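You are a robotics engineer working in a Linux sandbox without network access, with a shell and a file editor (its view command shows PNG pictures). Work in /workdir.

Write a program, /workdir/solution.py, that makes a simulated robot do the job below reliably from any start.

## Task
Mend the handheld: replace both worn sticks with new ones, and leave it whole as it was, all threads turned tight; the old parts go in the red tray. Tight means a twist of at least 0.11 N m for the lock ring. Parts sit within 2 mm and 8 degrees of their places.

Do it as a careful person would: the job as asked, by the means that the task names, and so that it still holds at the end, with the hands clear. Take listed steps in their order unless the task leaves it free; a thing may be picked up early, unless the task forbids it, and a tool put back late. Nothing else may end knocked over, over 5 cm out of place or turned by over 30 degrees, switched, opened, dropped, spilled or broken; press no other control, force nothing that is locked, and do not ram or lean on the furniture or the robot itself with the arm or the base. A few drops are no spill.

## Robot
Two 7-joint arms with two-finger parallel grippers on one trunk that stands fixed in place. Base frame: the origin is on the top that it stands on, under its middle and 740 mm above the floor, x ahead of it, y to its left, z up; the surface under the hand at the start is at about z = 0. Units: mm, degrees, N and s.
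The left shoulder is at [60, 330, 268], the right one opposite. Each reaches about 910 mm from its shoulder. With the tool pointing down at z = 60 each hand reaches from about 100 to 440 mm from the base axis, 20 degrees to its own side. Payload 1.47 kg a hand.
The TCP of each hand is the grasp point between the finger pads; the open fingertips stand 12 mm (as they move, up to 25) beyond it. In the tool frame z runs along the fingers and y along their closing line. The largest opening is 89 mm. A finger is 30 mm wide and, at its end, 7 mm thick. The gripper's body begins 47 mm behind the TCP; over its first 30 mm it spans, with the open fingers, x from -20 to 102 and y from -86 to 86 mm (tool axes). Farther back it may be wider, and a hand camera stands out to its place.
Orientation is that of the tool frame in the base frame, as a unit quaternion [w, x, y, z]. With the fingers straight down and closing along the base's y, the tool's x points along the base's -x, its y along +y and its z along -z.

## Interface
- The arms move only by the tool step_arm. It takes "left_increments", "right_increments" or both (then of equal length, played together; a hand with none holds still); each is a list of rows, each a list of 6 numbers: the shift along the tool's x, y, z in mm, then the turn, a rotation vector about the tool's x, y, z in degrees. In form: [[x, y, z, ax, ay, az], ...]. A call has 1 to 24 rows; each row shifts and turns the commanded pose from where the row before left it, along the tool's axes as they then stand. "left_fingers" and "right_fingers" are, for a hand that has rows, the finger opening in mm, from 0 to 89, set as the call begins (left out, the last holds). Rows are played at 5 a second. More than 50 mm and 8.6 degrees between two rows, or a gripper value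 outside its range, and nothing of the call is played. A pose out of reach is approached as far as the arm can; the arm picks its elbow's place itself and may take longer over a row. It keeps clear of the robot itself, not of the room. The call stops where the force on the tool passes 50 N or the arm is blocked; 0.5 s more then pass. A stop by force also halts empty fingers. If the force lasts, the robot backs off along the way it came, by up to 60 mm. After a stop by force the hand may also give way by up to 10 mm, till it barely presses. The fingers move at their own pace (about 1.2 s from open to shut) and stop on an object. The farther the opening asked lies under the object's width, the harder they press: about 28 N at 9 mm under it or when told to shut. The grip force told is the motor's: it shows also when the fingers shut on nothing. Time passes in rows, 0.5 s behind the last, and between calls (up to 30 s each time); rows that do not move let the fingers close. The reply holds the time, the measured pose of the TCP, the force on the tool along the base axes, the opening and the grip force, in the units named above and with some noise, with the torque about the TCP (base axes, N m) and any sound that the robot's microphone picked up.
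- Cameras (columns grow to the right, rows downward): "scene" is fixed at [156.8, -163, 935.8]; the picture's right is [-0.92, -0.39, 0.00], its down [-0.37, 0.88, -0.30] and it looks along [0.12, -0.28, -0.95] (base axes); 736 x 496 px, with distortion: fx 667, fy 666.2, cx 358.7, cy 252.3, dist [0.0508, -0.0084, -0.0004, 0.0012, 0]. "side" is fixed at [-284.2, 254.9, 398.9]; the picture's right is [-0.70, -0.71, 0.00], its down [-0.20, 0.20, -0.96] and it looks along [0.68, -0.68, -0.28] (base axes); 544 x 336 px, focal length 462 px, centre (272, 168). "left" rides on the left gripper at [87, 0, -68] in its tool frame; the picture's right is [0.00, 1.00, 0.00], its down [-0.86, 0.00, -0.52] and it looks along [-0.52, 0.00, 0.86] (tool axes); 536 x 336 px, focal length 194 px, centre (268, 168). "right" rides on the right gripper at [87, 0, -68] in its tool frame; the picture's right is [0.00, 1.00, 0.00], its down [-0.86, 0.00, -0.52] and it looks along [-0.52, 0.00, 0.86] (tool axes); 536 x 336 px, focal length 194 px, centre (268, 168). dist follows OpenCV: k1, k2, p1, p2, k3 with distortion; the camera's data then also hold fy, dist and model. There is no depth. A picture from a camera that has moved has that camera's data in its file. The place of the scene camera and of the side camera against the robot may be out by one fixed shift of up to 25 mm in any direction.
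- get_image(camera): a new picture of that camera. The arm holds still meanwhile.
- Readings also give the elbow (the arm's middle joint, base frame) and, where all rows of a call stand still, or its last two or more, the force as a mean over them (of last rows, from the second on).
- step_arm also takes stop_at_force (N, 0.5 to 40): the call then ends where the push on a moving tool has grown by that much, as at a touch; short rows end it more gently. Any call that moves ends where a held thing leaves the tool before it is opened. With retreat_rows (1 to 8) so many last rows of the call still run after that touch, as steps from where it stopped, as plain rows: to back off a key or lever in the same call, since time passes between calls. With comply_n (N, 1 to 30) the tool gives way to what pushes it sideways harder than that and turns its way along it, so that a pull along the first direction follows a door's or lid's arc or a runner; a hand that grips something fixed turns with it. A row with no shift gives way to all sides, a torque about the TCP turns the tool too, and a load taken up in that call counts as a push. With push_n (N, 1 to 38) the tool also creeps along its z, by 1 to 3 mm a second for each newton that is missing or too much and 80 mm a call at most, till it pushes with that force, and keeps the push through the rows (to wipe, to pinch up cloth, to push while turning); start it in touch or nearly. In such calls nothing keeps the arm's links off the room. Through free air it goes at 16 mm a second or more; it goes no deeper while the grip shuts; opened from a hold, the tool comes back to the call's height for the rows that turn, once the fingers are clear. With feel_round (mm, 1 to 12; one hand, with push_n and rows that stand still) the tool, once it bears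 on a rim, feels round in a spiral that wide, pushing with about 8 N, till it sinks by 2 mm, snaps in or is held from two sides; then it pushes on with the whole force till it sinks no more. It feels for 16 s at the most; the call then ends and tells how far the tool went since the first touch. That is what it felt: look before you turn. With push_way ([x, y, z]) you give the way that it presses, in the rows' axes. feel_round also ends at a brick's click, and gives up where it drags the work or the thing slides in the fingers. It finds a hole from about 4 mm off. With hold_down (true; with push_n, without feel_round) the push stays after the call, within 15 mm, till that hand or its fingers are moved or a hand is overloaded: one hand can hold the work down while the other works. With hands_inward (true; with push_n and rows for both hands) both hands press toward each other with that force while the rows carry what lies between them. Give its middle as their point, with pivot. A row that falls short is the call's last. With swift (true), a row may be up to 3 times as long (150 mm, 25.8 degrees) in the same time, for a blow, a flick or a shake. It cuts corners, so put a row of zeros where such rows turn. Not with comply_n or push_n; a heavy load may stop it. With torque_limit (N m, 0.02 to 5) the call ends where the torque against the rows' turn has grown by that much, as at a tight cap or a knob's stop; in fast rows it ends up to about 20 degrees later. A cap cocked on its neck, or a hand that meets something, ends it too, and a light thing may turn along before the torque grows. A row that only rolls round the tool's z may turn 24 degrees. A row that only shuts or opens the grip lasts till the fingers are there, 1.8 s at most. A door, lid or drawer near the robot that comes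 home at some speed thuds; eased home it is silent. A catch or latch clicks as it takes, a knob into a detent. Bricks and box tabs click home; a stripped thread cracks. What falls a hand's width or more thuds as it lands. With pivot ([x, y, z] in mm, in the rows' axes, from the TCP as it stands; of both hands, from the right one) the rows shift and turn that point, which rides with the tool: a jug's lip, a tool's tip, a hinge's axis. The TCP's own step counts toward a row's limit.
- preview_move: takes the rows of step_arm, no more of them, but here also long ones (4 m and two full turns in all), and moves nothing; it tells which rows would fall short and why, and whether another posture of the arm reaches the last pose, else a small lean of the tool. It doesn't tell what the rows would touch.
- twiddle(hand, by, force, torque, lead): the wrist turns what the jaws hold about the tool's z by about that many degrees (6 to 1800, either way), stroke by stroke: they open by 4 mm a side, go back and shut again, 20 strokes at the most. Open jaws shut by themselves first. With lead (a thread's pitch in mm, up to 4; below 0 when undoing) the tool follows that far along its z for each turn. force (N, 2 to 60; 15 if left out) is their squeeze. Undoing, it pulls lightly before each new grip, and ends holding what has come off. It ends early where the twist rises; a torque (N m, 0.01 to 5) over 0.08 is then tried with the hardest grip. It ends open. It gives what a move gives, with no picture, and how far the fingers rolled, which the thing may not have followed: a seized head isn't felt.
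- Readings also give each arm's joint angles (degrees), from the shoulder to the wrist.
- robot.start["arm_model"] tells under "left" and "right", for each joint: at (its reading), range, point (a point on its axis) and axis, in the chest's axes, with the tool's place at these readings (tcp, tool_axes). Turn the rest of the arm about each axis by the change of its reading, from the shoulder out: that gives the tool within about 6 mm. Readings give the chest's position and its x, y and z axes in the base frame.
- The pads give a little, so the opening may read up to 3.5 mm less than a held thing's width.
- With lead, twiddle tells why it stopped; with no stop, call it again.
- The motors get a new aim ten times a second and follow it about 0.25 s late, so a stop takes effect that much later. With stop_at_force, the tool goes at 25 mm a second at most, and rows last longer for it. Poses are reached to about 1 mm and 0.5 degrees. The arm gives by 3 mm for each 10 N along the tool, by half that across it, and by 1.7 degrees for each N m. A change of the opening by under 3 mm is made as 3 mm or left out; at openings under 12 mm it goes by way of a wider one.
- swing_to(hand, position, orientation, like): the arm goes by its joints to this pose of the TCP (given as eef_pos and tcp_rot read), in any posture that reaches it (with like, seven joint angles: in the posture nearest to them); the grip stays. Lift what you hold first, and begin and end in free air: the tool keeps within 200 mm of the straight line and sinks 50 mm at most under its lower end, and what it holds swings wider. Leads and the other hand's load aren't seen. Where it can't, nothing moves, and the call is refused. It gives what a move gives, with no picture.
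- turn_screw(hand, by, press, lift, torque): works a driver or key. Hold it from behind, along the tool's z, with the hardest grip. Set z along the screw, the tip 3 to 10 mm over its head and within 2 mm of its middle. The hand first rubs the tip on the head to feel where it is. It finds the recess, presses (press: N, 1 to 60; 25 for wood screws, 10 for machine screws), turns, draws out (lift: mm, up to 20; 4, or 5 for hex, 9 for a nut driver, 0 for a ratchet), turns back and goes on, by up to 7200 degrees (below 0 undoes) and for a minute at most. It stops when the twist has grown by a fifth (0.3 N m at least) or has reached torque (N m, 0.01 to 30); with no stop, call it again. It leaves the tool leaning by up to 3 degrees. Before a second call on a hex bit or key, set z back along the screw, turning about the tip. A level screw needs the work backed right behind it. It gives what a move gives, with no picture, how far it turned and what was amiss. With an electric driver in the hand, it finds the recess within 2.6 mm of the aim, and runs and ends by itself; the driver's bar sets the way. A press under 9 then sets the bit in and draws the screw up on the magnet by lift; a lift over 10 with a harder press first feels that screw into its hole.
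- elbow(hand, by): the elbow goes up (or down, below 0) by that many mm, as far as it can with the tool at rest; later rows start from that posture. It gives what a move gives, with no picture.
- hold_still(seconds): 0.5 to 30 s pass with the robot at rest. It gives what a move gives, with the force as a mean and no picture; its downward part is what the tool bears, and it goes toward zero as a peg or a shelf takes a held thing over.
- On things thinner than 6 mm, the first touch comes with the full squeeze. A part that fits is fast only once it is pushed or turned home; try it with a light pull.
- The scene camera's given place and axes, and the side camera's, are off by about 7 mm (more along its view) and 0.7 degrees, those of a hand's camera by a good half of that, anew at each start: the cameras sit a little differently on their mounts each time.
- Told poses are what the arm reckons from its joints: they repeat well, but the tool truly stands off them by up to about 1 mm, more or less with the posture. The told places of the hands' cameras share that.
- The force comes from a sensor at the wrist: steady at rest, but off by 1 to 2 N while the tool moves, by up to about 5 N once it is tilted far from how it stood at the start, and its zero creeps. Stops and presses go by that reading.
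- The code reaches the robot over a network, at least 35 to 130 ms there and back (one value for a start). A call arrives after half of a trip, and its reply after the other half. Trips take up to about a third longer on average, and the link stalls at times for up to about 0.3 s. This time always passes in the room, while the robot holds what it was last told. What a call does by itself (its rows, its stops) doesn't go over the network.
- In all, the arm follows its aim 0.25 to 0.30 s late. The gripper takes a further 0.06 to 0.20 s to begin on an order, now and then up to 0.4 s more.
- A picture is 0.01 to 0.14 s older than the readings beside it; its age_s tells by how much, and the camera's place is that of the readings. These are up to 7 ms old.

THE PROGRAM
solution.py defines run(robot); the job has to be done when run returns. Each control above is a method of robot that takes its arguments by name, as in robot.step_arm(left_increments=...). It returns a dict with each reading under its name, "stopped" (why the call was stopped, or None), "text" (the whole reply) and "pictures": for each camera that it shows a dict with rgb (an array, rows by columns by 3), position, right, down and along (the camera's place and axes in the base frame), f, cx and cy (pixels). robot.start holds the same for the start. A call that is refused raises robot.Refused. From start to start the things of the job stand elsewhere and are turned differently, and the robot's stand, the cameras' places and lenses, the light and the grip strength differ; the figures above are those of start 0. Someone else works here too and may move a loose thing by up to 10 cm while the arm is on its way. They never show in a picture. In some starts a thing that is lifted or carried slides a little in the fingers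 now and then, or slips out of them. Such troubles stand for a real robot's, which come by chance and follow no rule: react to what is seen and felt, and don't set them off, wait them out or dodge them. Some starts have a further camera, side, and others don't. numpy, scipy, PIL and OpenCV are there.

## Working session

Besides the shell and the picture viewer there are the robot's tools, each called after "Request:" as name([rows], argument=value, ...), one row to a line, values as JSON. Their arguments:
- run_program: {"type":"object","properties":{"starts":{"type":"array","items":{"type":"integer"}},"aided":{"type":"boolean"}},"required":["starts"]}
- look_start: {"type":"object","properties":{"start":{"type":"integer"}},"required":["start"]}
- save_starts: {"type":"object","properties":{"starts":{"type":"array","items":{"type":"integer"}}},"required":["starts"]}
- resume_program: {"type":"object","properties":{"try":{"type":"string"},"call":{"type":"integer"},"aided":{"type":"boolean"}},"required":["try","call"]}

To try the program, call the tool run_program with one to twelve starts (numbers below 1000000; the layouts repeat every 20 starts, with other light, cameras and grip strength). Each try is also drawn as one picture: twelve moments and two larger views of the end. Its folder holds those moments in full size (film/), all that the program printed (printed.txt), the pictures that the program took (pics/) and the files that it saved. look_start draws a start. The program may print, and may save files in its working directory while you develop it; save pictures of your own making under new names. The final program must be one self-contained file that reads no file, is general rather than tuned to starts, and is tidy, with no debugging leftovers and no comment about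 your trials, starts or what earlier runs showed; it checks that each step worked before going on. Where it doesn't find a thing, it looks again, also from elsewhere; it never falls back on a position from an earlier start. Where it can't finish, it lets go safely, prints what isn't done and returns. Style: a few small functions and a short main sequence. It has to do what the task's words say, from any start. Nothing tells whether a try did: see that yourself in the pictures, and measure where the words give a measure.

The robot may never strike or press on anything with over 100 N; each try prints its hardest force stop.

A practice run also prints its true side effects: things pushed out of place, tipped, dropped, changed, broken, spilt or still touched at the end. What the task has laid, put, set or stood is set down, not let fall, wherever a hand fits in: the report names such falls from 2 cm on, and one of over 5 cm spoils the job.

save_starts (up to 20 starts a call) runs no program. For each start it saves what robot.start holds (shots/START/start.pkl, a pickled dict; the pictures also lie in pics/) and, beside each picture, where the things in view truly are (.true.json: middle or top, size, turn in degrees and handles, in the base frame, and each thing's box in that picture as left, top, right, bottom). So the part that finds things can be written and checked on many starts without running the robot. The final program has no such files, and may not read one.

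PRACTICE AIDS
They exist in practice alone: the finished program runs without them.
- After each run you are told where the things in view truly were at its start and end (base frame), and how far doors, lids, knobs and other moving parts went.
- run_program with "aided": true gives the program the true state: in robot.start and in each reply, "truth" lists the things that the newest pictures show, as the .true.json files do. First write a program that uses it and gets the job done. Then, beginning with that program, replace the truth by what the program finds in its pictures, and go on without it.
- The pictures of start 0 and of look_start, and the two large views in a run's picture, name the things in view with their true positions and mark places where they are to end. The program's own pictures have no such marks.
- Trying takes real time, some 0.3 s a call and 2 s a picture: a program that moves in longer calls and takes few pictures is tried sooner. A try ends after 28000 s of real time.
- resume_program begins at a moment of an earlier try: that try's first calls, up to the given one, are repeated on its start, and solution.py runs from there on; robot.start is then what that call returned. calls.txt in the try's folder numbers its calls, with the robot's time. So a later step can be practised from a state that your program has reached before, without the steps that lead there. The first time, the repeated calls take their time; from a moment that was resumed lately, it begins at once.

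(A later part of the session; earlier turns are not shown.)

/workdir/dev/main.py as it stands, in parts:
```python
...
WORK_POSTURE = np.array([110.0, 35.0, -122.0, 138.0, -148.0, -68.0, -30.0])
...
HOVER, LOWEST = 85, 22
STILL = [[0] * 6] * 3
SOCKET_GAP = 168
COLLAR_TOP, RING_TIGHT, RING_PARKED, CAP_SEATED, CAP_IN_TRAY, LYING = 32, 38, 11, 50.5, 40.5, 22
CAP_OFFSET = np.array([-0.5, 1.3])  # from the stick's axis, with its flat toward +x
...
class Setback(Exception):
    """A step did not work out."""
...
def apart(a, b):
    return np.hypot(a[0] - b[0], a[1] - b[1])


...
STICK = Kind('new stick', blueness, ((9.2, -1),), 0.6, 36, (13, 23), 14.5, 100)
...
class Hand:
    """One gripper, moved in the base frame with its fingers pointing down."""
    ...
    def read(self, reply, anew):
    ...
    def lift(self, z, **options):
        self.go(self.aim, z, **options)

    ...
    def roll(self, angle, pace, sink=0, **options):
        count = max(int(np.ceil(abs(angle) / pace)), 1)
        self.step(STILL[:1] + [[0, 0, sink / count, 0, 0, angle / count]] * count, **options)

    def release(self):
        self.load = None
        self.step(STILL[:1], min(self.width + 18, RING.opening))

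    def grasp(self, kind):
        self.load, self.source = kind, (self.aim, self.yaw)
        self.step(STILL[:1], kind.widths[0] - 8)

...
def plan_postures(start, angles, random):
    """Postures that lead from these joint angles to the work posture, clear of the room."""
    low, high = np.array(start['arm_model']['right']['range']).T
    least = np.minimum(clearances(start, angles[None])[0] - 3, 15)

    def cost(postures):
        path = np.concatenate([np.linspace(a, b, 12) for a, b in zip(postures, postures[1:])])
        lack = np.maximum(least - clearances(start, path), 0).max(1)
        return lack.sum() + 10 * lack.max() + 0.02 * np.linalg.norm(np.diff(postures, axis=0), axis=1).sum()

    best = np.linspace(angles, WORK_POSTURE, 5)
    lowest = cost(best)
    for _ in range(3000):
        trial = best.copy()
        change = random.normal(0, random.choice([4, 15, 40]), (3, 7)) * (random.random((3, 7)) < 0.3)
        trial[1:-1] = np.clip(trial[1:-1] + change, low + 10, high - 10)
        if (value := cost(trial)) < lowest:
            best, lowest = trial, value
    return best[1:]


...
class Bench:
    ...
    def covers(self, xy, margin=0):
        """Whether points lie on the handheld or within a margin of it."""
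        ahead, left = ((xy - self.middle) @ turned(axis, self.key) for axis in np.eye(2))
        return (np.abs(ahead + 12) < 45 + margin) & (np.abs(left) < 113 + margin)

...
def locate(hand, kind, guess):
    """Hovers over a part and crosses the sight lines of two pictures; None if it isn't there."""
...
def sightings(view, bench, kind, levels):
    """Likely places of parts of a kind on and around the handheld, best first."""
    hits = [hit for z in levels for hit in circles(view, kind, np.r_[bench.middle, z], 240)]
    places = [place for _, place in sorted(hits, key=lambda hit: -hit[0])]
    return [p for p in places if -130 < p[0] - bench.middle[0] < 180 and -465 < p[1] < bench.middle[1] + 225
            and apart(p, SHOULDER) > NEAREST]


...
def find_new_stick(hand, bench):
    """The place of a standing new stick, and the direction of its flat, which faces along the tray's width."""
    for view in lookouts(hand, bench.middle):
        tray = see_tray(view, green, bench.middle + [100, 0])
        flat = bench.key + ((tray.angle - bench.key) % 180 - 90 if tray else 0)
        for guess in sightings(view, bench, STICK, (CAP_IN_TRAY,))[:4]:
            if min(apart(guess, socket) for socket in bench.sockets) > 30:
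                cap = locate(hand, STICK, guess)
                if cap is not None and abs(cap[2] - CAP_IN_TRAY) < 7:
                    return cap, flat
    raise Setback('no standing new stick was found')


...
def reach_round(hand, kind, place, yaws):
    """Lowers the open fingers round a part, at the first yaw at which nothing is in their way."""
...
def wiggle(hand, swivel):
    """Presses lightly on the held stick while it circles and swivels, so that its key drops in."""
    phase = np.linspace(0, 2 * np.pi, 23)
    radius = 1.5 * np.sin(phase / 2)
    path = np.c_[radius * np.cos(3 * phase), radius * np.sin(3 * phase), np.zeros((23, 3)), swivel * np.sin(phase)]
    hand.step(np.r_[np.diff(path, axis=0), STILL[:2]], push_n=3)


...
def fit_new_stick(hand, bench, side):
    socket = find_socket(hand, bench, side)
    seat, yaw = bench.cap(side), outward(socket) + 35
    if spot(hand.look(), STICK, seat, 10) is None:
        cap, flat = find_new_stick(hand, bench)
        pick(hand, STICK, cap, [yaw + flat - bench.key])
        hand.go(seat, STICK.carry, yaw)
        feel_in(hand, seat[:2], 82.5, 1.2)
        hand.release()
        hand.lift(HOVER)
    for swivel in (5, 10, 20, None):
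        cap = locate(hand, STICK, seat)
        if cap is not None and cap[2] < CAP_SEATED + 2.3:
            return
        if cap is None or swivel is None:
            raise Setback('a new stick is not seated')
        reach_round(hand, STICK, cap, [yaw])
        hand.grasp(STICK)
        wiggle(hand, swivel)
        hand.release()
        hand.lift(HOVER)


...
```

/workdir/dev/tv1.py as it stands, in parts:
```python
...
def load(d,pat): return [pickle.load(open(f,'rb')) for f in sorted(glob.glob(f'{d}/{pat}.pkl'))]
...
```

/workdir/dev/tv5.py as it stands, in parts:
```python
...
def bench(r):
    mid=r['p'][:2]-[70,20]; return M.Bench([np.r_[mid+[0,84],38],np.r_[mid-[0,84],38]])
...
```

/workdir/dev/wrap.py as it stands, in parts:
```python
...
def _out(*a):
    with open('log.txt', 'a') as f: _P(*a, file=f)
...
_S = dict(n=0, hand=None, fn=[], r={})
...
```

Request:
run_program(starts=[1171,251,1151,1011,1191,171,31,1051,1053,1013,173,131])

```text
start 1171: the program ran to its end; ended at 16 s after 9 calls; force stops 0; side effects: none; picture: runs/039_start1171/film.png
truly, at the start (base frame, mm): new stick middle [295.0, -164.0, 22.0], turned -86.0 degrees; new stick middle [299.0, -218.0, 22.0], turned -86.0 degrees; lock ring middle [192.0, -221.0, 33.0], turned -90.0 degrees; lock ring middle [192.0, -389.0, 33.0], turned -90.0 degrees; worn stick middle [190.0, -221.0, 32.0], turned -90.0 degrees; worn stick middle [190.0, -389.0, 32.0], turned -90.0 degrees; red tray top [301.0, -410.0, 4.0], turned -90.0 degrees; leaflet middle [464.0, -340.0, 133.0], turned -88.0 degrees; wiring chart middle [536.0, 135.0, 133.0], turned -90.0 degrees; drift logger middle [388.0, 52.0, 33.0], turned -90.0 degrees; blue plug middle [270.0, -55.0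, 6.0], turned -180.0 degrees; stick jig middle [388.0, 218.0, 45.0], turned -90.0 degrees; red tray middle [301.0, -410.0, 9.0], turned -90.0 degrees; green tray middle [299.0, -191.0, 6.0], turned -86.0 degrees; red plug middle [227.0, -55.0, 6.0], turned -180.0 degrees; yellow plug middle [184.0, -55.0, 6.0], turned -180.0 degrees
truly, at the end (base frame, mm): new stick middle [295.0, -164.0, 22.0], turned -86.0 degrees; new stick middle [299.0, -218.0, 22.0], turned -86.0 degrees; lock ring middle [192.0, -221.0, 33.0], turned -90.0 degrees; lock ring middle [192.0, -389.0, 33.0], turned -90.0 degrees; worn stick middle [190.0, -221.0, 32.0], turned -90.0 degrees; worn stick middle [190.0, -389.0, 32.0], turned -90.0 degrees; red tray top [301.0, -410.0, 4.0], turned -90.0 degrees; leaflet middle [464.0, -340.0, 133.0], turned -88.0 degrees; green tray middle [299.0, -191.0, 6.0], turned -86.0 degrees; handheld middle [180.0, -305.0, 20.0], turned -90.0 degrees; red tray middle [301.0, -410.0, 9.0], turned -90.0 degrees; blue plug middle [270.0, -55.0, 6.0], turned -180.0 degrees; red plug middle [227.0, -55.0, 6.0], turned -180.0 degrees; yellow plug middle [184.0, -55.0, 6.0], turned -180.0 degrees; stick jig middle [388.0, 218.0, 45.0], turned -90.0 degrees; green plug middle [141.0, -55.0, 6.0], turned -180.0 degrees

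start 251: the program ran to its end; ended at 16 s after 9 calls; force stops 0; side effects: none; picture: runs/039_start251/film.png
truly, at the start (base frame, mm): new stick middle [295.0, -164.0, 22.0], turned -86.0 degrees; new stick middle [299.0, -218.0, 22.0], turned -86.0 degrees; lock ring middle [192.0, -221.0, 33.0], turned -90.0 degrees; lock ring middle [192.0, -389.0, 33.0], turned -90.0 degrees; worn stick middle [190.0, -221.0, 32.0], turned -90.0 degrees; worn stick middle [190.0, -389.0, 32.0], turned -90.0 degrees; red tray top [301.0, -410.0, 4.0], turned -90.0 degrees; leaflet middle [464.0, -340.0, 133.0], turned -88.0 degrees; drift logger middle [388.0, 52.0, 33.0], turned -90.0 degrees; wiring chart middle [536.0, 135.0, 133.0], turned -90.0 degrees; blue plug middle [270.0, -55.0, 6.0], turned -180.0 degrees; green tray middle [299.0, -191.0, 6.0], turned -86.0 degrees; red plug middle [227.0, -55.0, 6.0], turned -180.0 degrees; stick jig middle [388.0, 218.0, 45.0], turned -90.0 degrees; red tray middle [301.0, -410.0, 9.0], turned -90.0 degrees; yellow plug middle [184.0, -55.0, 6.0], turned -180.0 degrees
truly, at the end (base frame, mm): new stick middle [295.0, -164.0, 22.0], turned -86.0 degrees; new stick middle [299.0, -218.0, 22.0], turned -86.0 degrees; lock ring middle [192.0, -221.0, 33.0], turned -90.0 degrees; lock ring middle [192.0, -389.0, 33.0], turned -90.0 degrees; worn stick middle [190.0, -221.0, 32.0], turned -90.0 degrees; worn stick middle [190.0, -389.0, 32.0], turned -90.0 degrees; red tray top [301.0, -410.0, 4.0], turned -90.0 degrees; leaflet middle [464.0, -340.0, 133.0], turned -88.0 degrees; green tray middle [299.0, -191.0, 6.0], turned -86.0 degrees; handheld middle [180.0, -305.0, 20.0], turned -90.0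 degrees; red tray middle [301.0, -410.0, 9.0], turned -90.0 degrees; blue plug middle [270.0, -55.0, 6.0], turned -180.0 degrees; red plug middle [227.0, -55.0, 6.0], turned -180.0 degrees; yellow plug middle [184.0, -55.0, 6.0], turned -180.0 degrees; stick jig middle [388.0, 218.0, 45.0], turned -90.0 degrees; green plug middle [141.0, -55.0, 6.0], turned -180.0 degrees

start 1151: the program ran to its end; ended at 17 s after 9 calls; force stops 0; side effects: none; picture: runs/039_start1151/film.png
truly, at the start (base frame, mm): new stick middle [295.0, -164.0, 22.0], turned -86.0 degrees; new stick middle [299.0, -218.0, 22.0], turned -86.0 degrees; lock ring middle [192.0, -221.0, 33.0], turned -90.0 degrees; lock ring middle [192.0, -389.0, 33.0], turned -90.0 degrees; worn stick middle [190.0, -221.0, 32.0], turned -90.0 degrees; worn stick middle [190.0, -389.0, 32.0], turned -90.0 degrees; red tray top [301.0, -410.0, 4.0], turned -90.0 degrees; leaflet middle [464.0, -340.0, 133.0], turned -88.0 degrees; drift logger middle [388.0, 52.0, 33.0], turned -90.0 degrees; wiring chart middle [536.0, 135.0, 133.0], turned -90.0 degrees; blue plug middle [270.0, -55.0, 6.0], turned -180.0 degrees; green tray middle [299.0, -191.0, 6.0], turned -86.0 degrees; red plug middle [227.0, -55.0, 6.0], turned -180.0 degrees; red tray middle [301.0, -410.0, 9.0], turned -90.0 degrees; yellow plug middle [184.0, -55.0, 6.0], turned -180.0 degrees; stick jig middle [388.0, 218.0, 45.0], turned -90.0 degrees
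truly, at the end (base frame, mm): new stick middle [295.0, -164.0, 22.0], turned -86.0 degrees; new stick middle [299.0, -218.0, 22.0], turned -86.0 degrees; lock ring middle [192.0, -221.0, 33.0], turned -90.0 degrees; lock ring middle [192.0, -389.0, 33.0], turned -90.0 degrees; worn stick middle [190.0, -221.0, 32.0], turned -90.0 degrees; worn stick middle [190.0, -389.0, 32.0], turned -90.0 degrees; red tray top [301.0, -410.0, 4.0], turned -90.0 degrees; leaflet middle [464.0, -340.0, 133.0], turned -88.0 degrees; green tray middle [299.0, -191.0, 6.0], turned -86.0 degrees; handheld middle [180.0, -305.0, 20.0], turned -90.0 degrees; red tray middle [301.0, -410.0, 9.0], turned -90.0 degrees; blue plug middle [270.0, -55.0, 6.0], turned -180.0 degrees; red plug middle [227.0, -55.0, 6.0], turned -180.0 degrees; yellow plug middle [184.0, -55.0, 6.0], turned -180.0 degrees; stick jig middle [388.0, 218.0, 45.0], turned -90.0 degrees; green plug middle [141.0, -55.0, 6.0], turned -180.0 degrees

start 1011: the program ran to its end; ended at 16 s after 9 calls; force stops 0; side effects: none; picture: runs/039_start1011/film.png
truly, at the start (base frame, mm): new stick middle [295.0, -164.0, 22.0], turned -86.0 degrees; new stick middle [299.0, -218.0, 22.0], turned -86.0 degrees; lock ring middle [192.0, -221.0, 33.0], turned -90.0 degrees; lock ring middle [192.0, -389.0, 33.0], turned -90.0 degrees; worn stick middle [190.0, -221.0, 32.0], turned -90.0 degrees; worn stick middle [190.0, -389.0, 32.0], turned -90.0 degrees; red tray top [301.0, -410.0, 4.0], turned -90.0 degrees; leaflet middle [464.0, -340.0, 133.0], turned -88.0 degrees; drift logger middle [388.0, 52.0, 33.0], turned -90.0 degrees; wiring chart middle [536.0, 135.0, 133.0], turned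 -90.0 degrees; blue plug middle [270.0, -55.0, 6.0], turned -180.0 degrees; red plug middle [227.0, -55.0, 6.0], turned -180.0 degrees; green tray middle [299.0, -191.0, 6.0], turned -86.0 degrees; yellow plug middle [184.0, -55.0, 6.0], turned -180.0 degrees; stick jig middle [388.0, 218.0, 45.0], turned -90.0 degrees; green plug middle [141.0, -55.0, 6.0], turned -180.0 degrees
truly, at the end (base frame, mm): new stick middle [295.0, -164.0, 22.0], turned -86.0 degrees; new stick middle [299.0, -218.0, 22.0], turned -86.0 degrees; lock ring middle [192.0, -221.0, 33.0], turned -90.0 degrees; lock ring middle [192.0, -389.0, 33.0], turned -90.0 degrees; worn stick middle [190.0, -221.0, 32.0], turned -90.0 degrees; worn stick middle [190.0, -389.0, 32.0], turned -90.0 degrees; red tray top [301.0, -410.0, 4.0], turned -90.0 degrees; leaflet middle [464.0, -340.0, 133.0], turned -88.0 degrees; green tray middle [299.0, -191.0, 6.0], turned -86.0 degrees; handheld middle [180.0, -305.0, 20.0], turned -90.0 degrees; red tray middle [301.0, -410.0, 9.0], turned -90.0 degrees; blue plug middle [270.0, -55.0, 6.0], turned -180.0 degrees; red plug middle [227.0, -55.0, 6.0], turned -180.0 degrees; yellow plug middle [184.0, -55.0, 6.0], turned -180.0 degrees; stick jig middle [388.0, 218.0, 45.0], turned -90.0 degrees; green plug middle [141.0, -55.0, 6.0], turned -180.0 degrees

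start 1191: the program ran to its end; ended at 15 s after 8 calls; force stops 0; side effects: none; picture: runs/039_start1191/film.png
truly, at the start (base frame, mm): new stick middle [295.0, -164.0, 22.0], turned -86.0 degrees; new stick middle [299.0, -218.0, 22.0], turned -86.0 degrees; lock ring middle [192.0, -221.0, 33.0], turned -90.0 degrees; lock ring middle [192.0, -389.0, 33.0], turned -90.0 degrees; worn stick middle [190.0, -221.0, 32.0], turned -90.0 degrees; worn stick middle [190.0, -389.0, 32.0], turned -90.0 degrees; red tray top [301.0, -410.0, 4.0], turned -90.0 degrees; leaflet middle [464.0, -340.0, 133.0], turned -88.0 degrees; drift logger middle [388.0, 52.0, 33.0], turned -90.0 degrees; blue plug middle [270.0, -55.0, 6.0], turned -180.0 degrees; wiring chart middle [536.0, 135.0, 133.0], turned -90.0 degrees; green tray middle [299.0, -191.0, 6.0], turned -86.0 degrees; red plug middle [227.0, -55.0, 6.0], turned -180.0 degrees; yellow plug middle [184.0, -55.0, 6.0], turned -180.0 degrees; green plug middle [141.0, -55.0, 6.0], turned -180.0 degrees; stick jig middle [388.0, 218.0, 45.0], turned -90.0 degrees
truly, at the end (base frame, mm): new stick middle [295.0, -164.0, 22.0], turned -86.0 degrees; new stick middle [299.0, -218.0, 22.0], turned -86.0 degrees; lock ring middle [192.0, -221.0, 33.0], turned -90.0 degrees; lock ring middle [192.0, -389.0, 33.0], turned -90.0 degrees; worn stick middle [190.0, -221.0, 32.0], turned -90.0 degrees; worn stick middle [190.0, -389.0, 32.0], turned -90.0 degrees; red tray top [301.0, -410.0, 4.0], turned -90.0 degrees; leaflet middle [464.0, -340.0, 133.0], turned -88.0 degrees; green tray middle [299.0, -191.0, 6.0], turned -86.0 degrees; handheld middle [180.0, -305.0, 20.0], turned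 -90.0 degrees; red tray middle [301.0, -410.0, 9.0], turned -90.0 degrees; blue plug middle [270.0, -55.0, 6.0], turned -180.0 degrees; red plug middle [227.0, -55.0, 6.0], turned -180.0 degrees; yellow plug middle [184.0, -55.0, 6.0], turned -180.0 degrees; stick jig middle [388.0, 218.0, 45.0], turned -90.0 degrees; green plug middle [141.0, -55.0, 6.0], turned -180.0 degrees

start 171: the program ran to its end; ended at 15 s after 8 calls; force stops 0; side effects: none; picture: runs/039_start171/film.png
truly, at the start (base frame, mm): new stick middle [295.0, -164.0, 22.0], turned -86.0 degrees; new stick middle [299.0, -218.0, 22.0], turned -86.0 degrees; lock ring middle [192.0, -221.0, 33.0], turned -90.0 degrees; lock ring middle [192.0, -389.0, 33.0], turned -90.0 degrees; worn stick middle [190.0, -221.0, 32.0], turned -90.0 degrees; worn stick middle [190.0, -389.0, 32.0], turned -90.0 degrees; red tray top [301.0, -410.0, 4.0], turned -90.0 degrees; leaflet middle [464.0, -340.0, 133.0], turned -88.0 degrees; wiring chart middle [536.0, 135.0, 133.0], turned -90.0 degrees; drift logger middle [388.0, 52.0, 33.0], turned -90.0 degrees; stick jig middle [388.0, 218.0, 45.0], turned -90.0 degrees; blue plug middle [270.0, -55.0, 6.0], turned -180.0 degrees; red plug middle [227.0, -55.0, 6.0], turned -180.0 degrees; green tray middle [299.0, -191.0, 6.0], turned -86.0 degrees; red tray middle [301.0, -410.0, 9.0], turned -90.0 degrees; yellow plug middle [184.0, -55.0, 6.0], turned -180.0 degrees
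truly, at the end (base frame, mm): new stick middle [295.0, -164.0, 22.0], turned -86.0 degrees; new stick middle [299.0, -218.0, 22.0], turned -86.0 degrees; lock ring middle [192.0, -221.0, 33.0], turned -90.0 degrees; lock ring middle [192.0, -389.0, 33.0], turned -90.0 degrees; worn stick middle [190.0, -221.0, 32.0], turned -90.0 degrees; worn stick middle [190.0, -389.0, 32.0], turned -90.0 degrees; red tray top [301.0, -410.0, 4.0], turned -90.0 degrees; leaflet middle [464.0, -340.0, 133.0], turned -88.0 degrees; green tray middle [299.0, -191.0, 6.0], turned -86.0 degrees; handheld middle [180.0, -305.0, 20.0], turned -90.0 degrees; red tray middle [301.0, -410.0, 9.0], turned -90.0 degrees; blue plug middle [270.0, -55.0, 6.0], turned -180.0 degrees; red plug middle [227.0, -55.0, 6.0], turned -180.0 degrees; yellow plug middle [184.0, -55.0, 6.0], turned -180.0 degrees; stick jig middle [388.0, 218.0, 45.0], turned -90.0 degrees; green plug middle [141.0, -55.0, 6.0], turned -180.0 degrees

start 31: the program ran to its end; ended at 16 s after 9 calls; force stops 0; side effects: none; picture: runs/039_start31/film.png
truly, at the start (base frame, mm): new stick middle [295.0, -164.0, 22.0], turned -86.0 degrees; new stick middle [299.0, -218.0, 22.0], turned -86.0 degrees; lock ring middle [192.0, -221.0, 33.0], turned -90.0 degrees; lock ring middle [192.0, -389.0, 33.0], turned -90.0 degrees; worn stick middle [190.0, -221.0, 32.0], turned -90.0 degrees; worn stick middle [190.0, -389.0, 32.0], turned -90.0 degrees; red tray top [301.0, -410.0, 4.0], turned -90.0 degrees; leaflet middle [464.0, -340.0, 133.0], turned -88.0 degrees; drift logger middle [388.0, 52.0, 33.0], turned -90.0 degrees; wiring chart middle [536.0, 135.0, 133.0], turned -90.0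 degrees; red tray middle [301.0, -410.0, 9.0], turned -90.0 degrees; blue plug middle [270.0, -55.0, 6.0], turned -180.0 degrees; green tray middle [299.0, -191.0, 6.0], turned -86.0 degrees; red plug middle [227.0, -55.0, 6.0], turned -180.0 degrees; handheld middle [180.0, -305.0, 20.0], turned -90.0 degrees; yellow plug middle [184.0, -55.0, 6.0], turned -180.0 degrees
truly, at the end (base frame, mm): new stick middle [295.0, -164.0, 22.0], turned -86.0 degrees; new stick middle [299.0, -218.0, 22.0], turned -86.0 degrees; lock ring middle [192.0, -221.0, 33.0], turned -90.0 degrees; lock ring middle [192.0, -389.0, 33.0], turned -90.0 degrees; worn stick middle [190.0, -221.0, 32.0], turned -90.0 degrees; worn stick middle [190.0, -389.0, 32.0], turned -90.0 degrees; red tray top [301.0, -410.0, 4.0], turned -90.0 degrees; leaflet middle [464.0, -340.0, 133.0], turned -88.0 degrees; handheld middle [180.0, -305.0, 20.0], turned -90.0 degrees; green tray middle [299.0, -191.0, 6.0], turned -86.0 degrees; red tray middle [301.0, -410.0, 9.0], turned -90.0 degrees; blue plug middle [270.0, -55.0, 6.0], turned -180.0 degrees; red plug middle [227.0, -55.0, 6.0], turned -180.0 degrees; yellow plug middle [184.0, -55.0, 6.0], turned -180.0 degrees; stick jig middle [388.0, 218.0, 45.0], turned -90.0 degrees; green plug middle [141.0, -55.0, 6.0], turned -180.0 degrees

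start 1051: the program ran to its end; ended at 16 s after 9 calls; force stops 0; side effects: none; picture: runs/039_start1051/film.png
truly, at the start (base frame, mm): new stick middle [295.0, -164.0, 22.0], turned -86.0 degrees; new stick middle [299.0, -218.0, 22.0], turned -86.0 degrees; lock ring middle [192.0, -221.0, 33.0], turned -90.0 degrees; lock ring middle [192.0, -389.0, 33.0], turned -90.0 degrees; worn stick middle [190.0, -221.0, 32.0], turned -90.0 degrees; worn stick middle [190.0, -389.0, 32.0], turned -90.0 degrees; red tray top [301.0, -410.0, 4.0], turned -90.0 degrees; leaflet middle [464.0, -340.0, 133.0], turned -88.0 degrees; drift logger middle [388.0, 52.0, 33.0], turned -90.0 degrees; wiring chart middle [536.0, 135.0, 133.0], turned -90.0 degrees; red tray middle [301.0, -410.0, 9.0], turned -90.0 degrees; blue plug middle [270.0, -55.0, 6.0], turned -180.0 degrees; green tray middle [299.0, -191.0, 6.0], turned -86.0 degrees; red plug middle [227.0, -55.0, 6.0], turned -180.0 degrees; handheld middle [180.0, -305.0, 20.0], turned -90.0 degrees; yellow plug middle [184.0, -55.0, 6.0], turned -180.0 degrees
truly, at the end (base frame, mm): new stick middle [295.0, -164.0, 22.0], turned -86.0 degrees; new stick middle [299.0, -218.0, 22.0], turned -86.0 degrees; lock ring middle [192.0, -221.0, 33.0], turned -90.0 degrees; lock ring middle [192.0, -389.0, 33.0], turned -90.0 degrees; worn stick middle [190.0, -221.0, 32.0], turned -90.0 degrees; worn stick middle [190.0, -389.0, 32.0], turned -90.0 degrees; red tray top [301.0, -410.0, 4.0], turned -90.0 degrees; leaflet middle [464.0, -340.0, 133.0], turned -88.0 degrees; green tray middle [299.0, -191.0, 6.0], turned -86.0 degrees; handheld middle [180.0, -305.0, 20.0], turned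 -90.0 degrees; red tray middle [301.0, -410.0, 9.0], turned -90.0 degrees; blue plug middle [270.0, -55.0, 6.0], turned -180.0 degrees; red plug middle [227.0, -55.0, 6.0], turned -180.0 degrees; yellow plug middle [184.0, -55.0, 6.0], turned -180.0 degrees; stick jig middle [388.0, 218.0, 45.0], turned -90.0 degrees; green plug middle [141.0, -55.0, 6.0], turned -180.0 degrees

start 1053: the program ran to its end; ended at 17 s after 9 calls; force stops 0; side effects: none; picture: runs/039_start1053/film.png
truly, at the start (base frame, mm): new stick middle [305.0, -76.0, 22.0], turned -93.0 degrees; new stick middle [302.0, -130.0, 22.0], turned -93.0 degrees; lock ring middle [192.0, -121.0, 33.0], turned -90.0 degrees; lock ring middle [192.0, -289.0, 33.0], turned -90.0 degrees; worn stick middle [190.0, -121.0, 32.0], turned -90.0 degrees; worn stick middle [190.0, -289.0, 32.0], turned -90.0 degrees; red tray top [289.0, -251.0, 4.0], turned -80.0 degrees; leaflet middle [475.0, -247.0, 133.0], turned -86.0 degrees; red tray middle [289.0, -251.0, 9.0], turned -80.0 degrees; green tray middle [305.0, -103.0, 6.0], turned -93.0 degrees; handheld middle [180.0, -205.0, 20.0], turned -90.0 degrees; drift logger middle [388.0, 152.0, 33.0], turned -90.0 degrees; wiring chart middle [536.0, 235.0, 133.0], turned -90.0 degrees; blue plug middle [270.0, 45.0, 6.0], turned -180.0 degrees; red plug middle [227.0, 45.0, 6.0], turned -180.0 degrees
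truly, at the end (base frame, mm): new stick middle [305.0, -76.0, 22.0], turned -93.0 degrees; new stick middle [302.0, -130.0, 22.0], turned -93.0 degrees; lock ring middle [192.0, -121.0, 33.0], turned -90.0 degrees; lock ring middle [192.0, -289.0, 33.0], turned -90.0 degrees; worn stick middle [190.0, -121.0, 32.0], turned -90.0 degrees; worn stick middle [190.0, -289.0, 32.0], turned -90.0 degrees; red tray top [289.0, -251.0, 4.0], turned -80.0 degrees; red tray middle [289.0, -251.0, 9.0], turned -80.0 degrees; leaflet middle [475.0, -247.0, 133.0], turned -86.0 degrees; handheld middle [180.0, -205.0, 20.0], turned -90.0 degrees; green tray middle [305.0, -103.0, 6.0], turned -93.0 degrees; stick jig middle [388.0, 318.0, 45.0], turned -90.0 degrees; wiring chart middle [536.0, 235.0, 133.0], turned -90.0 degrees; drift logger middle [388.0, 152.0, 33.0], turned -90.0 degrees; blue plug middle [270.0, 45.0, 6.0], turned -180.0 degrees; red plug middle [227.0, 45.0, 6.0], turned -180.0 degrees

start 1013: the program ran to its end; ended at 18 s after 9 calls; force stops 0; side effects: none; picture: runs/039_start1013/film.png
truly, at the start (base frame, mm): new stick middle [305.0, -76.0, 22.0], turned -93.0 degrees; new stick middle [302.0, -130.0, 22.0], turned -93.0 degrees; lock ring middle [192.0, -121.0, 33.0], turned -90.0 degrees; lock ring middle [192.0, -289.0, 33.0], turned -90.0 degrees; worn stick middle [190.0, -121.0, 32.0], turned -90.0 degrees; worn stick middle [190.0, -289.0, 32.0], turned -90.0 degrees; red tray top [289.0, -251.0, 4.0], turned -80.0 degrees; leaflet middle [475.0, -247.0, 133.0], turned -86.0 degrees; green tray middle [305.0, -103.0, 6.0], turned -93.0 degrees; blue plug middle [270.0, 45.0, 6.0], turned -180.0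 degrees; drift logger middle [388.0, 152.0, 33.0], turned -90.0 degrees; red plug middle [227.0, 45.0, 6.0], turned -180.0 degrees; red tray middle [289.0, -251.0, 9.0], turned -80.0 degrees; yellow plug middle [184.0, 45.0, 6.0], turned -180.0 degrees; handheld middle [180.0, -205.0, 20.0], turned -90.0 degrees; wiring chart middle [536.0, 235.0, 133.0], turned -90.0 degrees
truly, at the end (base frame, mm): new stick middle [305.0, -76.0, 22.0], turned -93.0 degrees; new stick middle [302.0, -130.0, 22.0], turned -93.0 degrees; lock ring middle [192.0, -121.0, 33.0], turned -90.0 degrees; lock ring middle [192.0, -289.0, 33.0], turned -90.0 degrees; worn stick middle [190.0, -121.0, 32.0], turned -90.0 degrees; worn stick middle [190.0, -289.0, 32.0], turned -90.0 degrees; red tray top [289.0, -251.0, 4.0], turned -80.0 degrees; red tray middle [289.0, -251.0, 9.0], turned -80.0 degrees; leaflet middle [475.0, -247.0, 133.0], turned -86.0 degrees; handheld middle [180.0, -205.0, 20.0], turned -90.0 degrees; green tray middle [305.0, -103.0, 6.0], turned -93.0 degrees; stick jig middle [388.0, 318.0, 45.0], turned -90.0 degrees; wiring chart middle [536.0, 235.0, 133.0], turned -90.0 degrees; drift logger middle [388.0, 152.0, 33.0], turned -90.0 degrees; blue plug middle [270.0, 45.0, 6.0], turned -180.0 degrees; red plug middle [227.0, 45.0, 6.0], turned -180.0 degrees

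start 173: the program ran to its end; ended at 18 s after 9 calls; force stops 0; side effects: none; picture: runs/039_start173/film.png
truly, at the start (base frame, mm): new stick middle [305.0, -76.0, 22.0], turned -93.0 degrees; new stick middle [302.0, -130.0, 22.0], turned -93.0 degrees; lock ring middle [192.0, -121.0, 33.0], turned -90.0 degrees; lock ring middle [192.0, -289.0, 33.0], turned -90.0 degrees; worn stick middle [190.0, -121.0, 32.0], turned -90.0 degrees; worn stick middle [190.0, -289.0, 32.0], turned -90.0 degrees; red tray top [289.0, -251.0, 4.0], turned -80.0 degrees; leaflet middle [475.0, -247.0, 133.0], turned -86.0 degrees; green tray middle [305.0, -103.0, 6.0], turned -93.0 degrees; red tray middle [289.0, -251.0, 9.0], turned -80.0 degrees; drift logger middle [388.0, 152.0, 33.0], turned -90.0 degrees; blue plug middle [270.0, 45.0, 6.0], turned -180.0 degrees; wiring chart middle [536.0, 235.0, 133.0], turned -90.0 degrees; red plug middle [227.0, 45.0, 6.0], turned -180.0 degrees; handheld middle [180.0, -205.0, 20.0], turned -90.0 degrees; yellow plug middle [184.0, 45.0, 6.0], turned -180.0 degrees
truly, at the end (base frame, mm): new stick middle [305.0, -76.0, 22.0], turned -93.0 degrees; new stick middle [302.0, -130.0, 22.0], turned -93.0 degrees; lock ring middle [192.0, -121.0, 33.0], turned -90.0 degrees; lock ring middle [192.0, -289.0, 33.0], turned -90.0 degrees; worn stick middle [190.0, -121.0, 32.0], turned -90.0 degrees; worn stick middle [190.0, -289.0, 32.0], turned -90.0 degrees; red tray top [289.0, -251.0, 4.0], turned -80.0 degrees; red tray middle [289.0, -251.0, 9.0], turned -80.0 degrees; leaflet middle [475.0, -247.0, 133.0], turned -86.0 degrees; handheld middle [180.0, -205.0, 20.0], turned -90.0 degrees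; green tray middle [305.0, -103.0, 6.0], turned -93.0 degrees; stick jig middle [388.0, 318.0, 45.0], turned -90.0 degrees; wiring chart middle [536.0, 235.0, 133.0], turned -90.0 degrees; drift logger middle [388.0, 152.0, 33.0], turned -90.0 degrees; blue plug middle [270.0, 45.0, 6.0], turned -180.0 degrees; red plug middle [227.0, 45.0, 6.0], turned -180.0 degrees

start 131: the program ran to its end; ended at 18 s after 9 calls; force stops 0; side effects: none; picture: runs/039_start131/film.png
truly, at the start (base frame, mm): new stick middle [295.0, -164.0, 22.0], turned -86.0 degrees; new stick middle [299.0, -218.0, 22.0], turned -86.0 degrees; lock ring middle [192.0, -221.0, 33.0], turned -90.0 degrees; lock ring middle [192.0, -389.0, 33.0], turned -90.0 degrees; worn stick middle [190.0, -221.0, 32.0], turned -90.0 degrees; worn stick middle [190.0, -389.0, 32.0], turned -90.0 degrees; red tray top [301.0, -410.0, 4.0], turned -90.0 degrees; leaflet middle [464.0, -340.0, 133.0], turned -88.0 degrees; drift logger middle [388.0, 52.0, 33.0], turned -90.0 degrees; wiring chart middle [536.0, 135.0, 133.0], turned -90.0 degrees; red tray middle [301.0, -410.0, 9.0], turned -90.0 degrees; blue plug middle [270.0, -55.0, 6.0], turned -180.0 degrees; green tray middle [299.0, -191.0, 6.0], turned -86.0 degrees; red plug middle [227.0, -55.0, 6.0], turned -180.0 degrees; handheld middle [180.0, -305.0, 20.0], turned -90.0 degrees; stick jig middle [388.0, 218.0, 45.0], turned -90.0 degrees
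truly, at the end (base frame, mm): new stick middle [295.0, -164.0, 22.0], turned -86.0 degrees; new stick middle [299.0, -218.0, 22.0], turned -86.0 degrees; lock ring middle [192.0, -221.0, 33.0], turned -90.0 degrees; lock ring middle [192.0, -389.0, 33.0], turned -90.0 degrees; worn stick middle [190.0, -221.0, 32.0], turned -90.0 degrees; worn stick middle [190.0, -389.0, 32.0], turned -90.0 degrees; red tray top [301.0, -410.0, 4.0], turned -90.0 degrees; leaflet middle [464.0, -340.0, 133.0], turned -88.0 degrees; green tray middle [299.0, -191.0, 6.0], turned -86.0 degrees; handheld middle [180.0, -305.0, 20.0], turned -90.0 degrees; red tray middle [301.0, -410.0, 9.0], turned -90.0 degrees; blue plug middle [270.0, -55.0, 6.0], turned -180.0 degrees; red plug middle [227.0, -55.0, 6.0], turned -180.0 degrees; yellow plug middle [184.0, -55.0, 6.0], turned -180.0 degrees; stick jig middle [388.0, 218.0, 45.0], turned -90.0 degrees; green plug middle [141.0, -55.0, 6.0], turned -180.0 degrees
```

```bash
cd /workdir; grep -E "not in the fingers|left the tool" runs/0*/log.txt | cut -c1-220 | head -30; cat dev/exp4.py; ls runs | tail -30 | tr '\n' ' '
```

```text
runs/032_start222/log.txt: 208.8 #024 .pick RAISED Setback('the worn stick is not in the fingers') | p=[ 243.4 -119.9   57.3] yaw=-86 w=0.0 fz=0.1 tq=0.01 | 
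runs/032_start222/log.txt: 208.8 #024 bin_worn_stick RAISED Setback('the worn stick is not in the fingers') | p=[ 243.4 -119.9   57.3] yaw=-86 w=0.0 fz=0.1 tq=0.01 | 
runs/032_start222/log.txt:bin_worn_stick: the worn stick is not in the fingers
runs/032_start222/log.txt: 225.3 #027 .pick RAISED Setback('the worn stick is not in the fingers') | p=[ 244.2 -119.7   58. ] yaw=-86 w=0.0 fz=0.1 tq=0.01 | 
runs/032_start222/log.txt: 225.3 #027 bin_worn_stick RAISED Setback('the worn stick is not in the fingers') | p=[ 244.2 -119.7   58. ] yaw=-86 w=0.0 fz=0.1 tq=0.01 | 
runs/032_start222/log.txt:bin_worn_stick: the worn stick is not in the fingers
runs/032_start222/log.txt: 241.8 #030 .pick RAISED Setback('the worn stick is not in the fingers') | p=[ 244.5 -119.    58. ] yaw=-86 w=0.0 fz=0.3 tq=0.01 | 
runs/032_start222/log.txt: 241.8 #030 bin_worn_stick RAISED Setback('the worn stick is not in the fingers') | p=[ 244.5 -119.    58. ] yaw=-86 w=0.0 fz=0.3 tq=0.01 | 
runs/032_start222/log.txt:bin_worn_stick: the worn stick is not in the fingers
runs/032_start222/log.txt: 258.4 #033 .pick RAISED Setback('the worn stick is not in the fingers') | p=[ 244.8 -119.1   57.9] yaw=-86 w=0.0 fz=0.1 tq=0.01 | 
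runs/032_start222/log.txt: 258.4 #033 bin_worn_stick RAISED Setback('the worn stick is not in the fingers') | p=[ 244.8 -119.1   57.9] yaw=-86 w=0.0 fz=0.1 tq=0.01 | 
runs/032_start222/log.txt:bin_worn_stick: the worn stick is not in the fingers
runs/032_start245/log.txt: 152.2 #013 ..!! stopped in row 5 (right hand): the held thing left the tool; the commanded pose is now the measured one [] | p=[ 291.8 -338.    87.4] yaw=-137 w=30.1 fz=0.2 tq=0.0 | lock[ 0.2 -
runs/032_start245/log.txt: 152.2 #013 .unscrew RAISED Setback('the lock ring is not in the fingers') | p=[ 291.8 -338.    87.4] yaw=-137 w=30.1 fz=0.2 tq=0.0 | lock[ 0.2 -1.  36. ]y-62t0 worn[-1.8 -1.  32. ]y-90t0
runs/032_start245/log.txt: 152.2 #013 take_off_ring RAISED Setback('the lock ring is not in the fingers') | p=[ 291.8 -338.    87.4] yaw=-137 w=30.1 fz=0.2 tq=0.0 | lock[ 0.2 -1.  36. ]y-62t0 worn[-1.8 -1.  32. ]y-90t0
runs/032_start245/log.txt:take_off_ring: the lock ring is not in the fingers
runs/035_start258/log.txt: 406.6 #052 .pick RAISED Setback('the lock ring is not in the fingers') | p=[281.3 -68.8  27.5] yaw=-130 w=29.5 fz=0.2 tq=0.02 | 
runs/035_start258/log.txt: 406.6 #052 fit_ring RAISED Setback('the lock ring is not in the fingers') | p=[281.3 -68.8  27.5] yaw=-130 w=29.5 fz=0.2 tq=0.02 | 
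runs/035_start258/log.txt:fit_ring: the lock ring is not in the fingers

def run(robot):
    hand = Hand(robot, 'right')
    if hand.place[1] < -380:
        socks, hand.mount[:] = [(241.8, -170.7), (242.2, -338.9)], [-2.7, 0.5, 4.5, -0.1, 0.2, -0.2]
    else:
        socks, hand.mount[:] = [(243.2, -120.6), (242.2, -289.8)], [-2.4, -0.4, -5.9, 0, -0.2, -0.1]
    bench = Bench([np.r_[s, 38] for s in socks])
    _S['r'] = dict(robot.start)
    try:
        persist(bin_worn_stick, hand, bench, 1)
    except Setback as e:
        print('gave up', e)
    let_go(hand)
034_start222 035_start249 035_start250 035_start251 035_start252 035_start253 035_start254 035_start255 035_start256 035_start257 035_start258 035_start259 035_start262 038_start1071 038_start1091 038_start1171 038_start251 038_start93 039_start1011 039_start1013 039_start1051 039_start1053 039_start1151 039_start1171 039_start1191 039_start131 039_start171 039_start173 039_start251 039_start31 
```

```bash
cd /workdir; cp dev/main.py dev/main_v3.py; python3 - <<'E'
p='dev/main.py'; s=open(p).read()
def rep(a,b):
    global s
    assert s.count(a)==1,(s.count(a),a); s=s.replace(a,b)
rep("""    best = np.linspace(angles, WORK_POSTURE, 5)
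    lowest = cost(best)
    for _ in range(3000):
        trial = best.copy()
        change = random.normal(0, random.choice([4, 15, 40]), (3, 7)) * (random.random((3, 7)) < 0.3)
        trial[1:-1] = np.clip(trial[1:-1] + change, low + 10, high - 10)
        if (value := cost(trial)) < lowest:
            best, lowest = trial, value
    return best[1:]
""","""    def improved(best):
        lowest = cost(best)
        for _ in range(1500):
            trial = best.copy()
            change = random.normal(0, random.choice([4, 15, 40]), (3, 7)) * (random.random((3, 7)) < 0.3)
            trial[1:-1] = np.clip(trial[1:-1] + change, low + 10, high - 10)
            if (value := cost(trial)) < lowest:
                best, lowest = trial, value
        return best

    return min((improved(np.linspace(angles, WORK_POSTURE, 5)) for _ in range(4)), key=cost)[1:]
""")
rep("COLLAR_TOP, RING_TIGHT, RING_PARKED, CAP_SEATED, CAP_IN_TRAY, LYING = 32, 38, 11, 50.5, 40.5, 22",
"""COLLAR_TOP, RING_TIGHT, RING_PARKED = 32, 38, 11  # heights of top faces
CAP_SEATED, CAP_IN_TRAY, CAP_ON_HANDHELD, LYING = 50.5, 40.5, 65, 22""")
rep("""        for guess in sightings(view, bench, STICK, (CAP_IN_TRAY,))[:4]:
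            if min(apart(guess, socket) for socket in bench.sockets) > 30:
                cap = locate(hand, STICK, guess)
                if cap is not None and abs(cap[2] - CAP_IN_TRAY) < 7:
                    return cap, flat
""","""        for guess in sightings(view, bench, STICK, (CAP_IN_TRAY, CAP_ON_HANDHELD)):
            level = CAP_ON_HANDHELD if bench.covers(guess[:2]) else CAP_IN_TRAY
            if guess[2] == level and min(apart(guess, socket) for socket in bench.sockets) > 20:
                cap = locate(hand, STICK, guess)
                if cap is not None and abs(cap[2] - level) < 8:
                    return cap, flat
""")
rep("""    for swivel in (5, 10, 20, None):
        cap = locate(hand, STICK, seat)
        if cap is not None and cap[2] < CAP_SEATED + 2.3:
            return
        if cap is None or swivel is None:
            raise Setback('a new stick is not seated')
        reach_round(hand, STICK, cap, [yaw])
        hand.grasp(STICK)
        wiggle(hand, swivel)
        hand.release()
        hand.lift(HOVER)
""","""    for attempt in range(9):
        cap = locate(hand, STICK, seat)
        if cap is None:
            break
        if cap[2] < CAP_SEATED + 2.3:
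            return
        reach_round(hand, STICK, cap, [yaw])
        hand.grasp(STICK)
        if attempt < 3:
            wiggle(hand, 5 * 2 ** attempt)
        else:  # its flat may face anywhere after a fall
            hand.roll(75, 4, push_n=3, torque_limit=0.06)
        hand.release()
        hand.lift(HOVER)
    raise Setback('a new stick is not seated')
""")
open(p,'w').write(s)
E
python3 dev/tplan.py 11 13 | awk '{print $1,$2,$(NF-11),$(NF-6)}' | tr '\n' ';'
cat > dev/exp8.py <<'E'

# deliberate drops
_rng = {}
_go = Hand.go
_plan = {}
def _drop(self):
    w = self.width
    self.robot.step_arm(right_increments=STILL[:1], right_fingers=w + 6)
    _S['r'] = r = self.robot.step_arm(right_increments=STILL[:1], right_fingers=0)
    _out('DROPPED', self.load.name, self.place)
def go(self, xy, z, yaw=None, **k):
    if self.side == 'right' and self.load and self.load.name in _plan:
        nth, how = _plan[self.load.name]
        vertical = apart(xy, self.aim) < 3 and z > self.aim[2] + 15
        far = apart(xy, self.aim) > 40
        if (how == 'lift' and vertical) or (how != 'lift' and far):
            if nth == 0:
                del _plan[self.load.name]
                if how == 'lift': _go(self, xy, self.aim[2] + 28, yaw, **k)
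                else: _go(self, self.aim[:2] + how * (xy[:2] - self.aim[:2]), z, None if yaw is None else self.yaw + how * (yaw - self.yaw), **k)
                _drop(self)
            else: _plan[self.load.name] = (nth - 1, how)
    return _go(self, xy, z, yaw, **k)
Hand.go = go
_run2 = run
def run(robot):
    r = np.random.default_rng(int(abs(sum(robot.start['right_eef_pos'])) * 10))
    _plan['worn stick'] = (int(r.integers(2)), 'lift' if r.random() < 0.5 else r.uniform(0.1, 0.9))
    _plan['new stick'] = (int(r.integers(2)), 'lift' if r.random() < 0.4 else r.uniform(0.1, 0.95))
    _out('PLAN', _plan)
    _run2(robot)
E
cat dev/main.py dev/wrap.py dev/exp8.py > solution.py
```

```text
11 11 -3 54;11 31 -3 58;11 51 0 67;11 71 0 54;11 91 -2 54;11 111 -2 44;11 131 -1 76;11 151 3 77;11 171 -1 59;11 251 0 54;11 1011 1 54;11 1031 0 70;11 1051 -3 58;11 1071 4 54;11 1091 1 54;11 1111 0 54;11 1131 0 81;11 1151 0 54;11 1171 4 45;11 1191 8 50;13 13 0 67;13 33 2 69;13 53 -2 69;13 73 -2 54;13 93 9 54;13 133 5 67;13 173 2 69;13 1013 4 54;13 1033 -2 54;13 1053 -3 70;13 1073 -1 54;13 1113 -1 54;13 1133 0 73;13 1153 -3 75;13 1173 -2 71;13 1193 -1 54;
```

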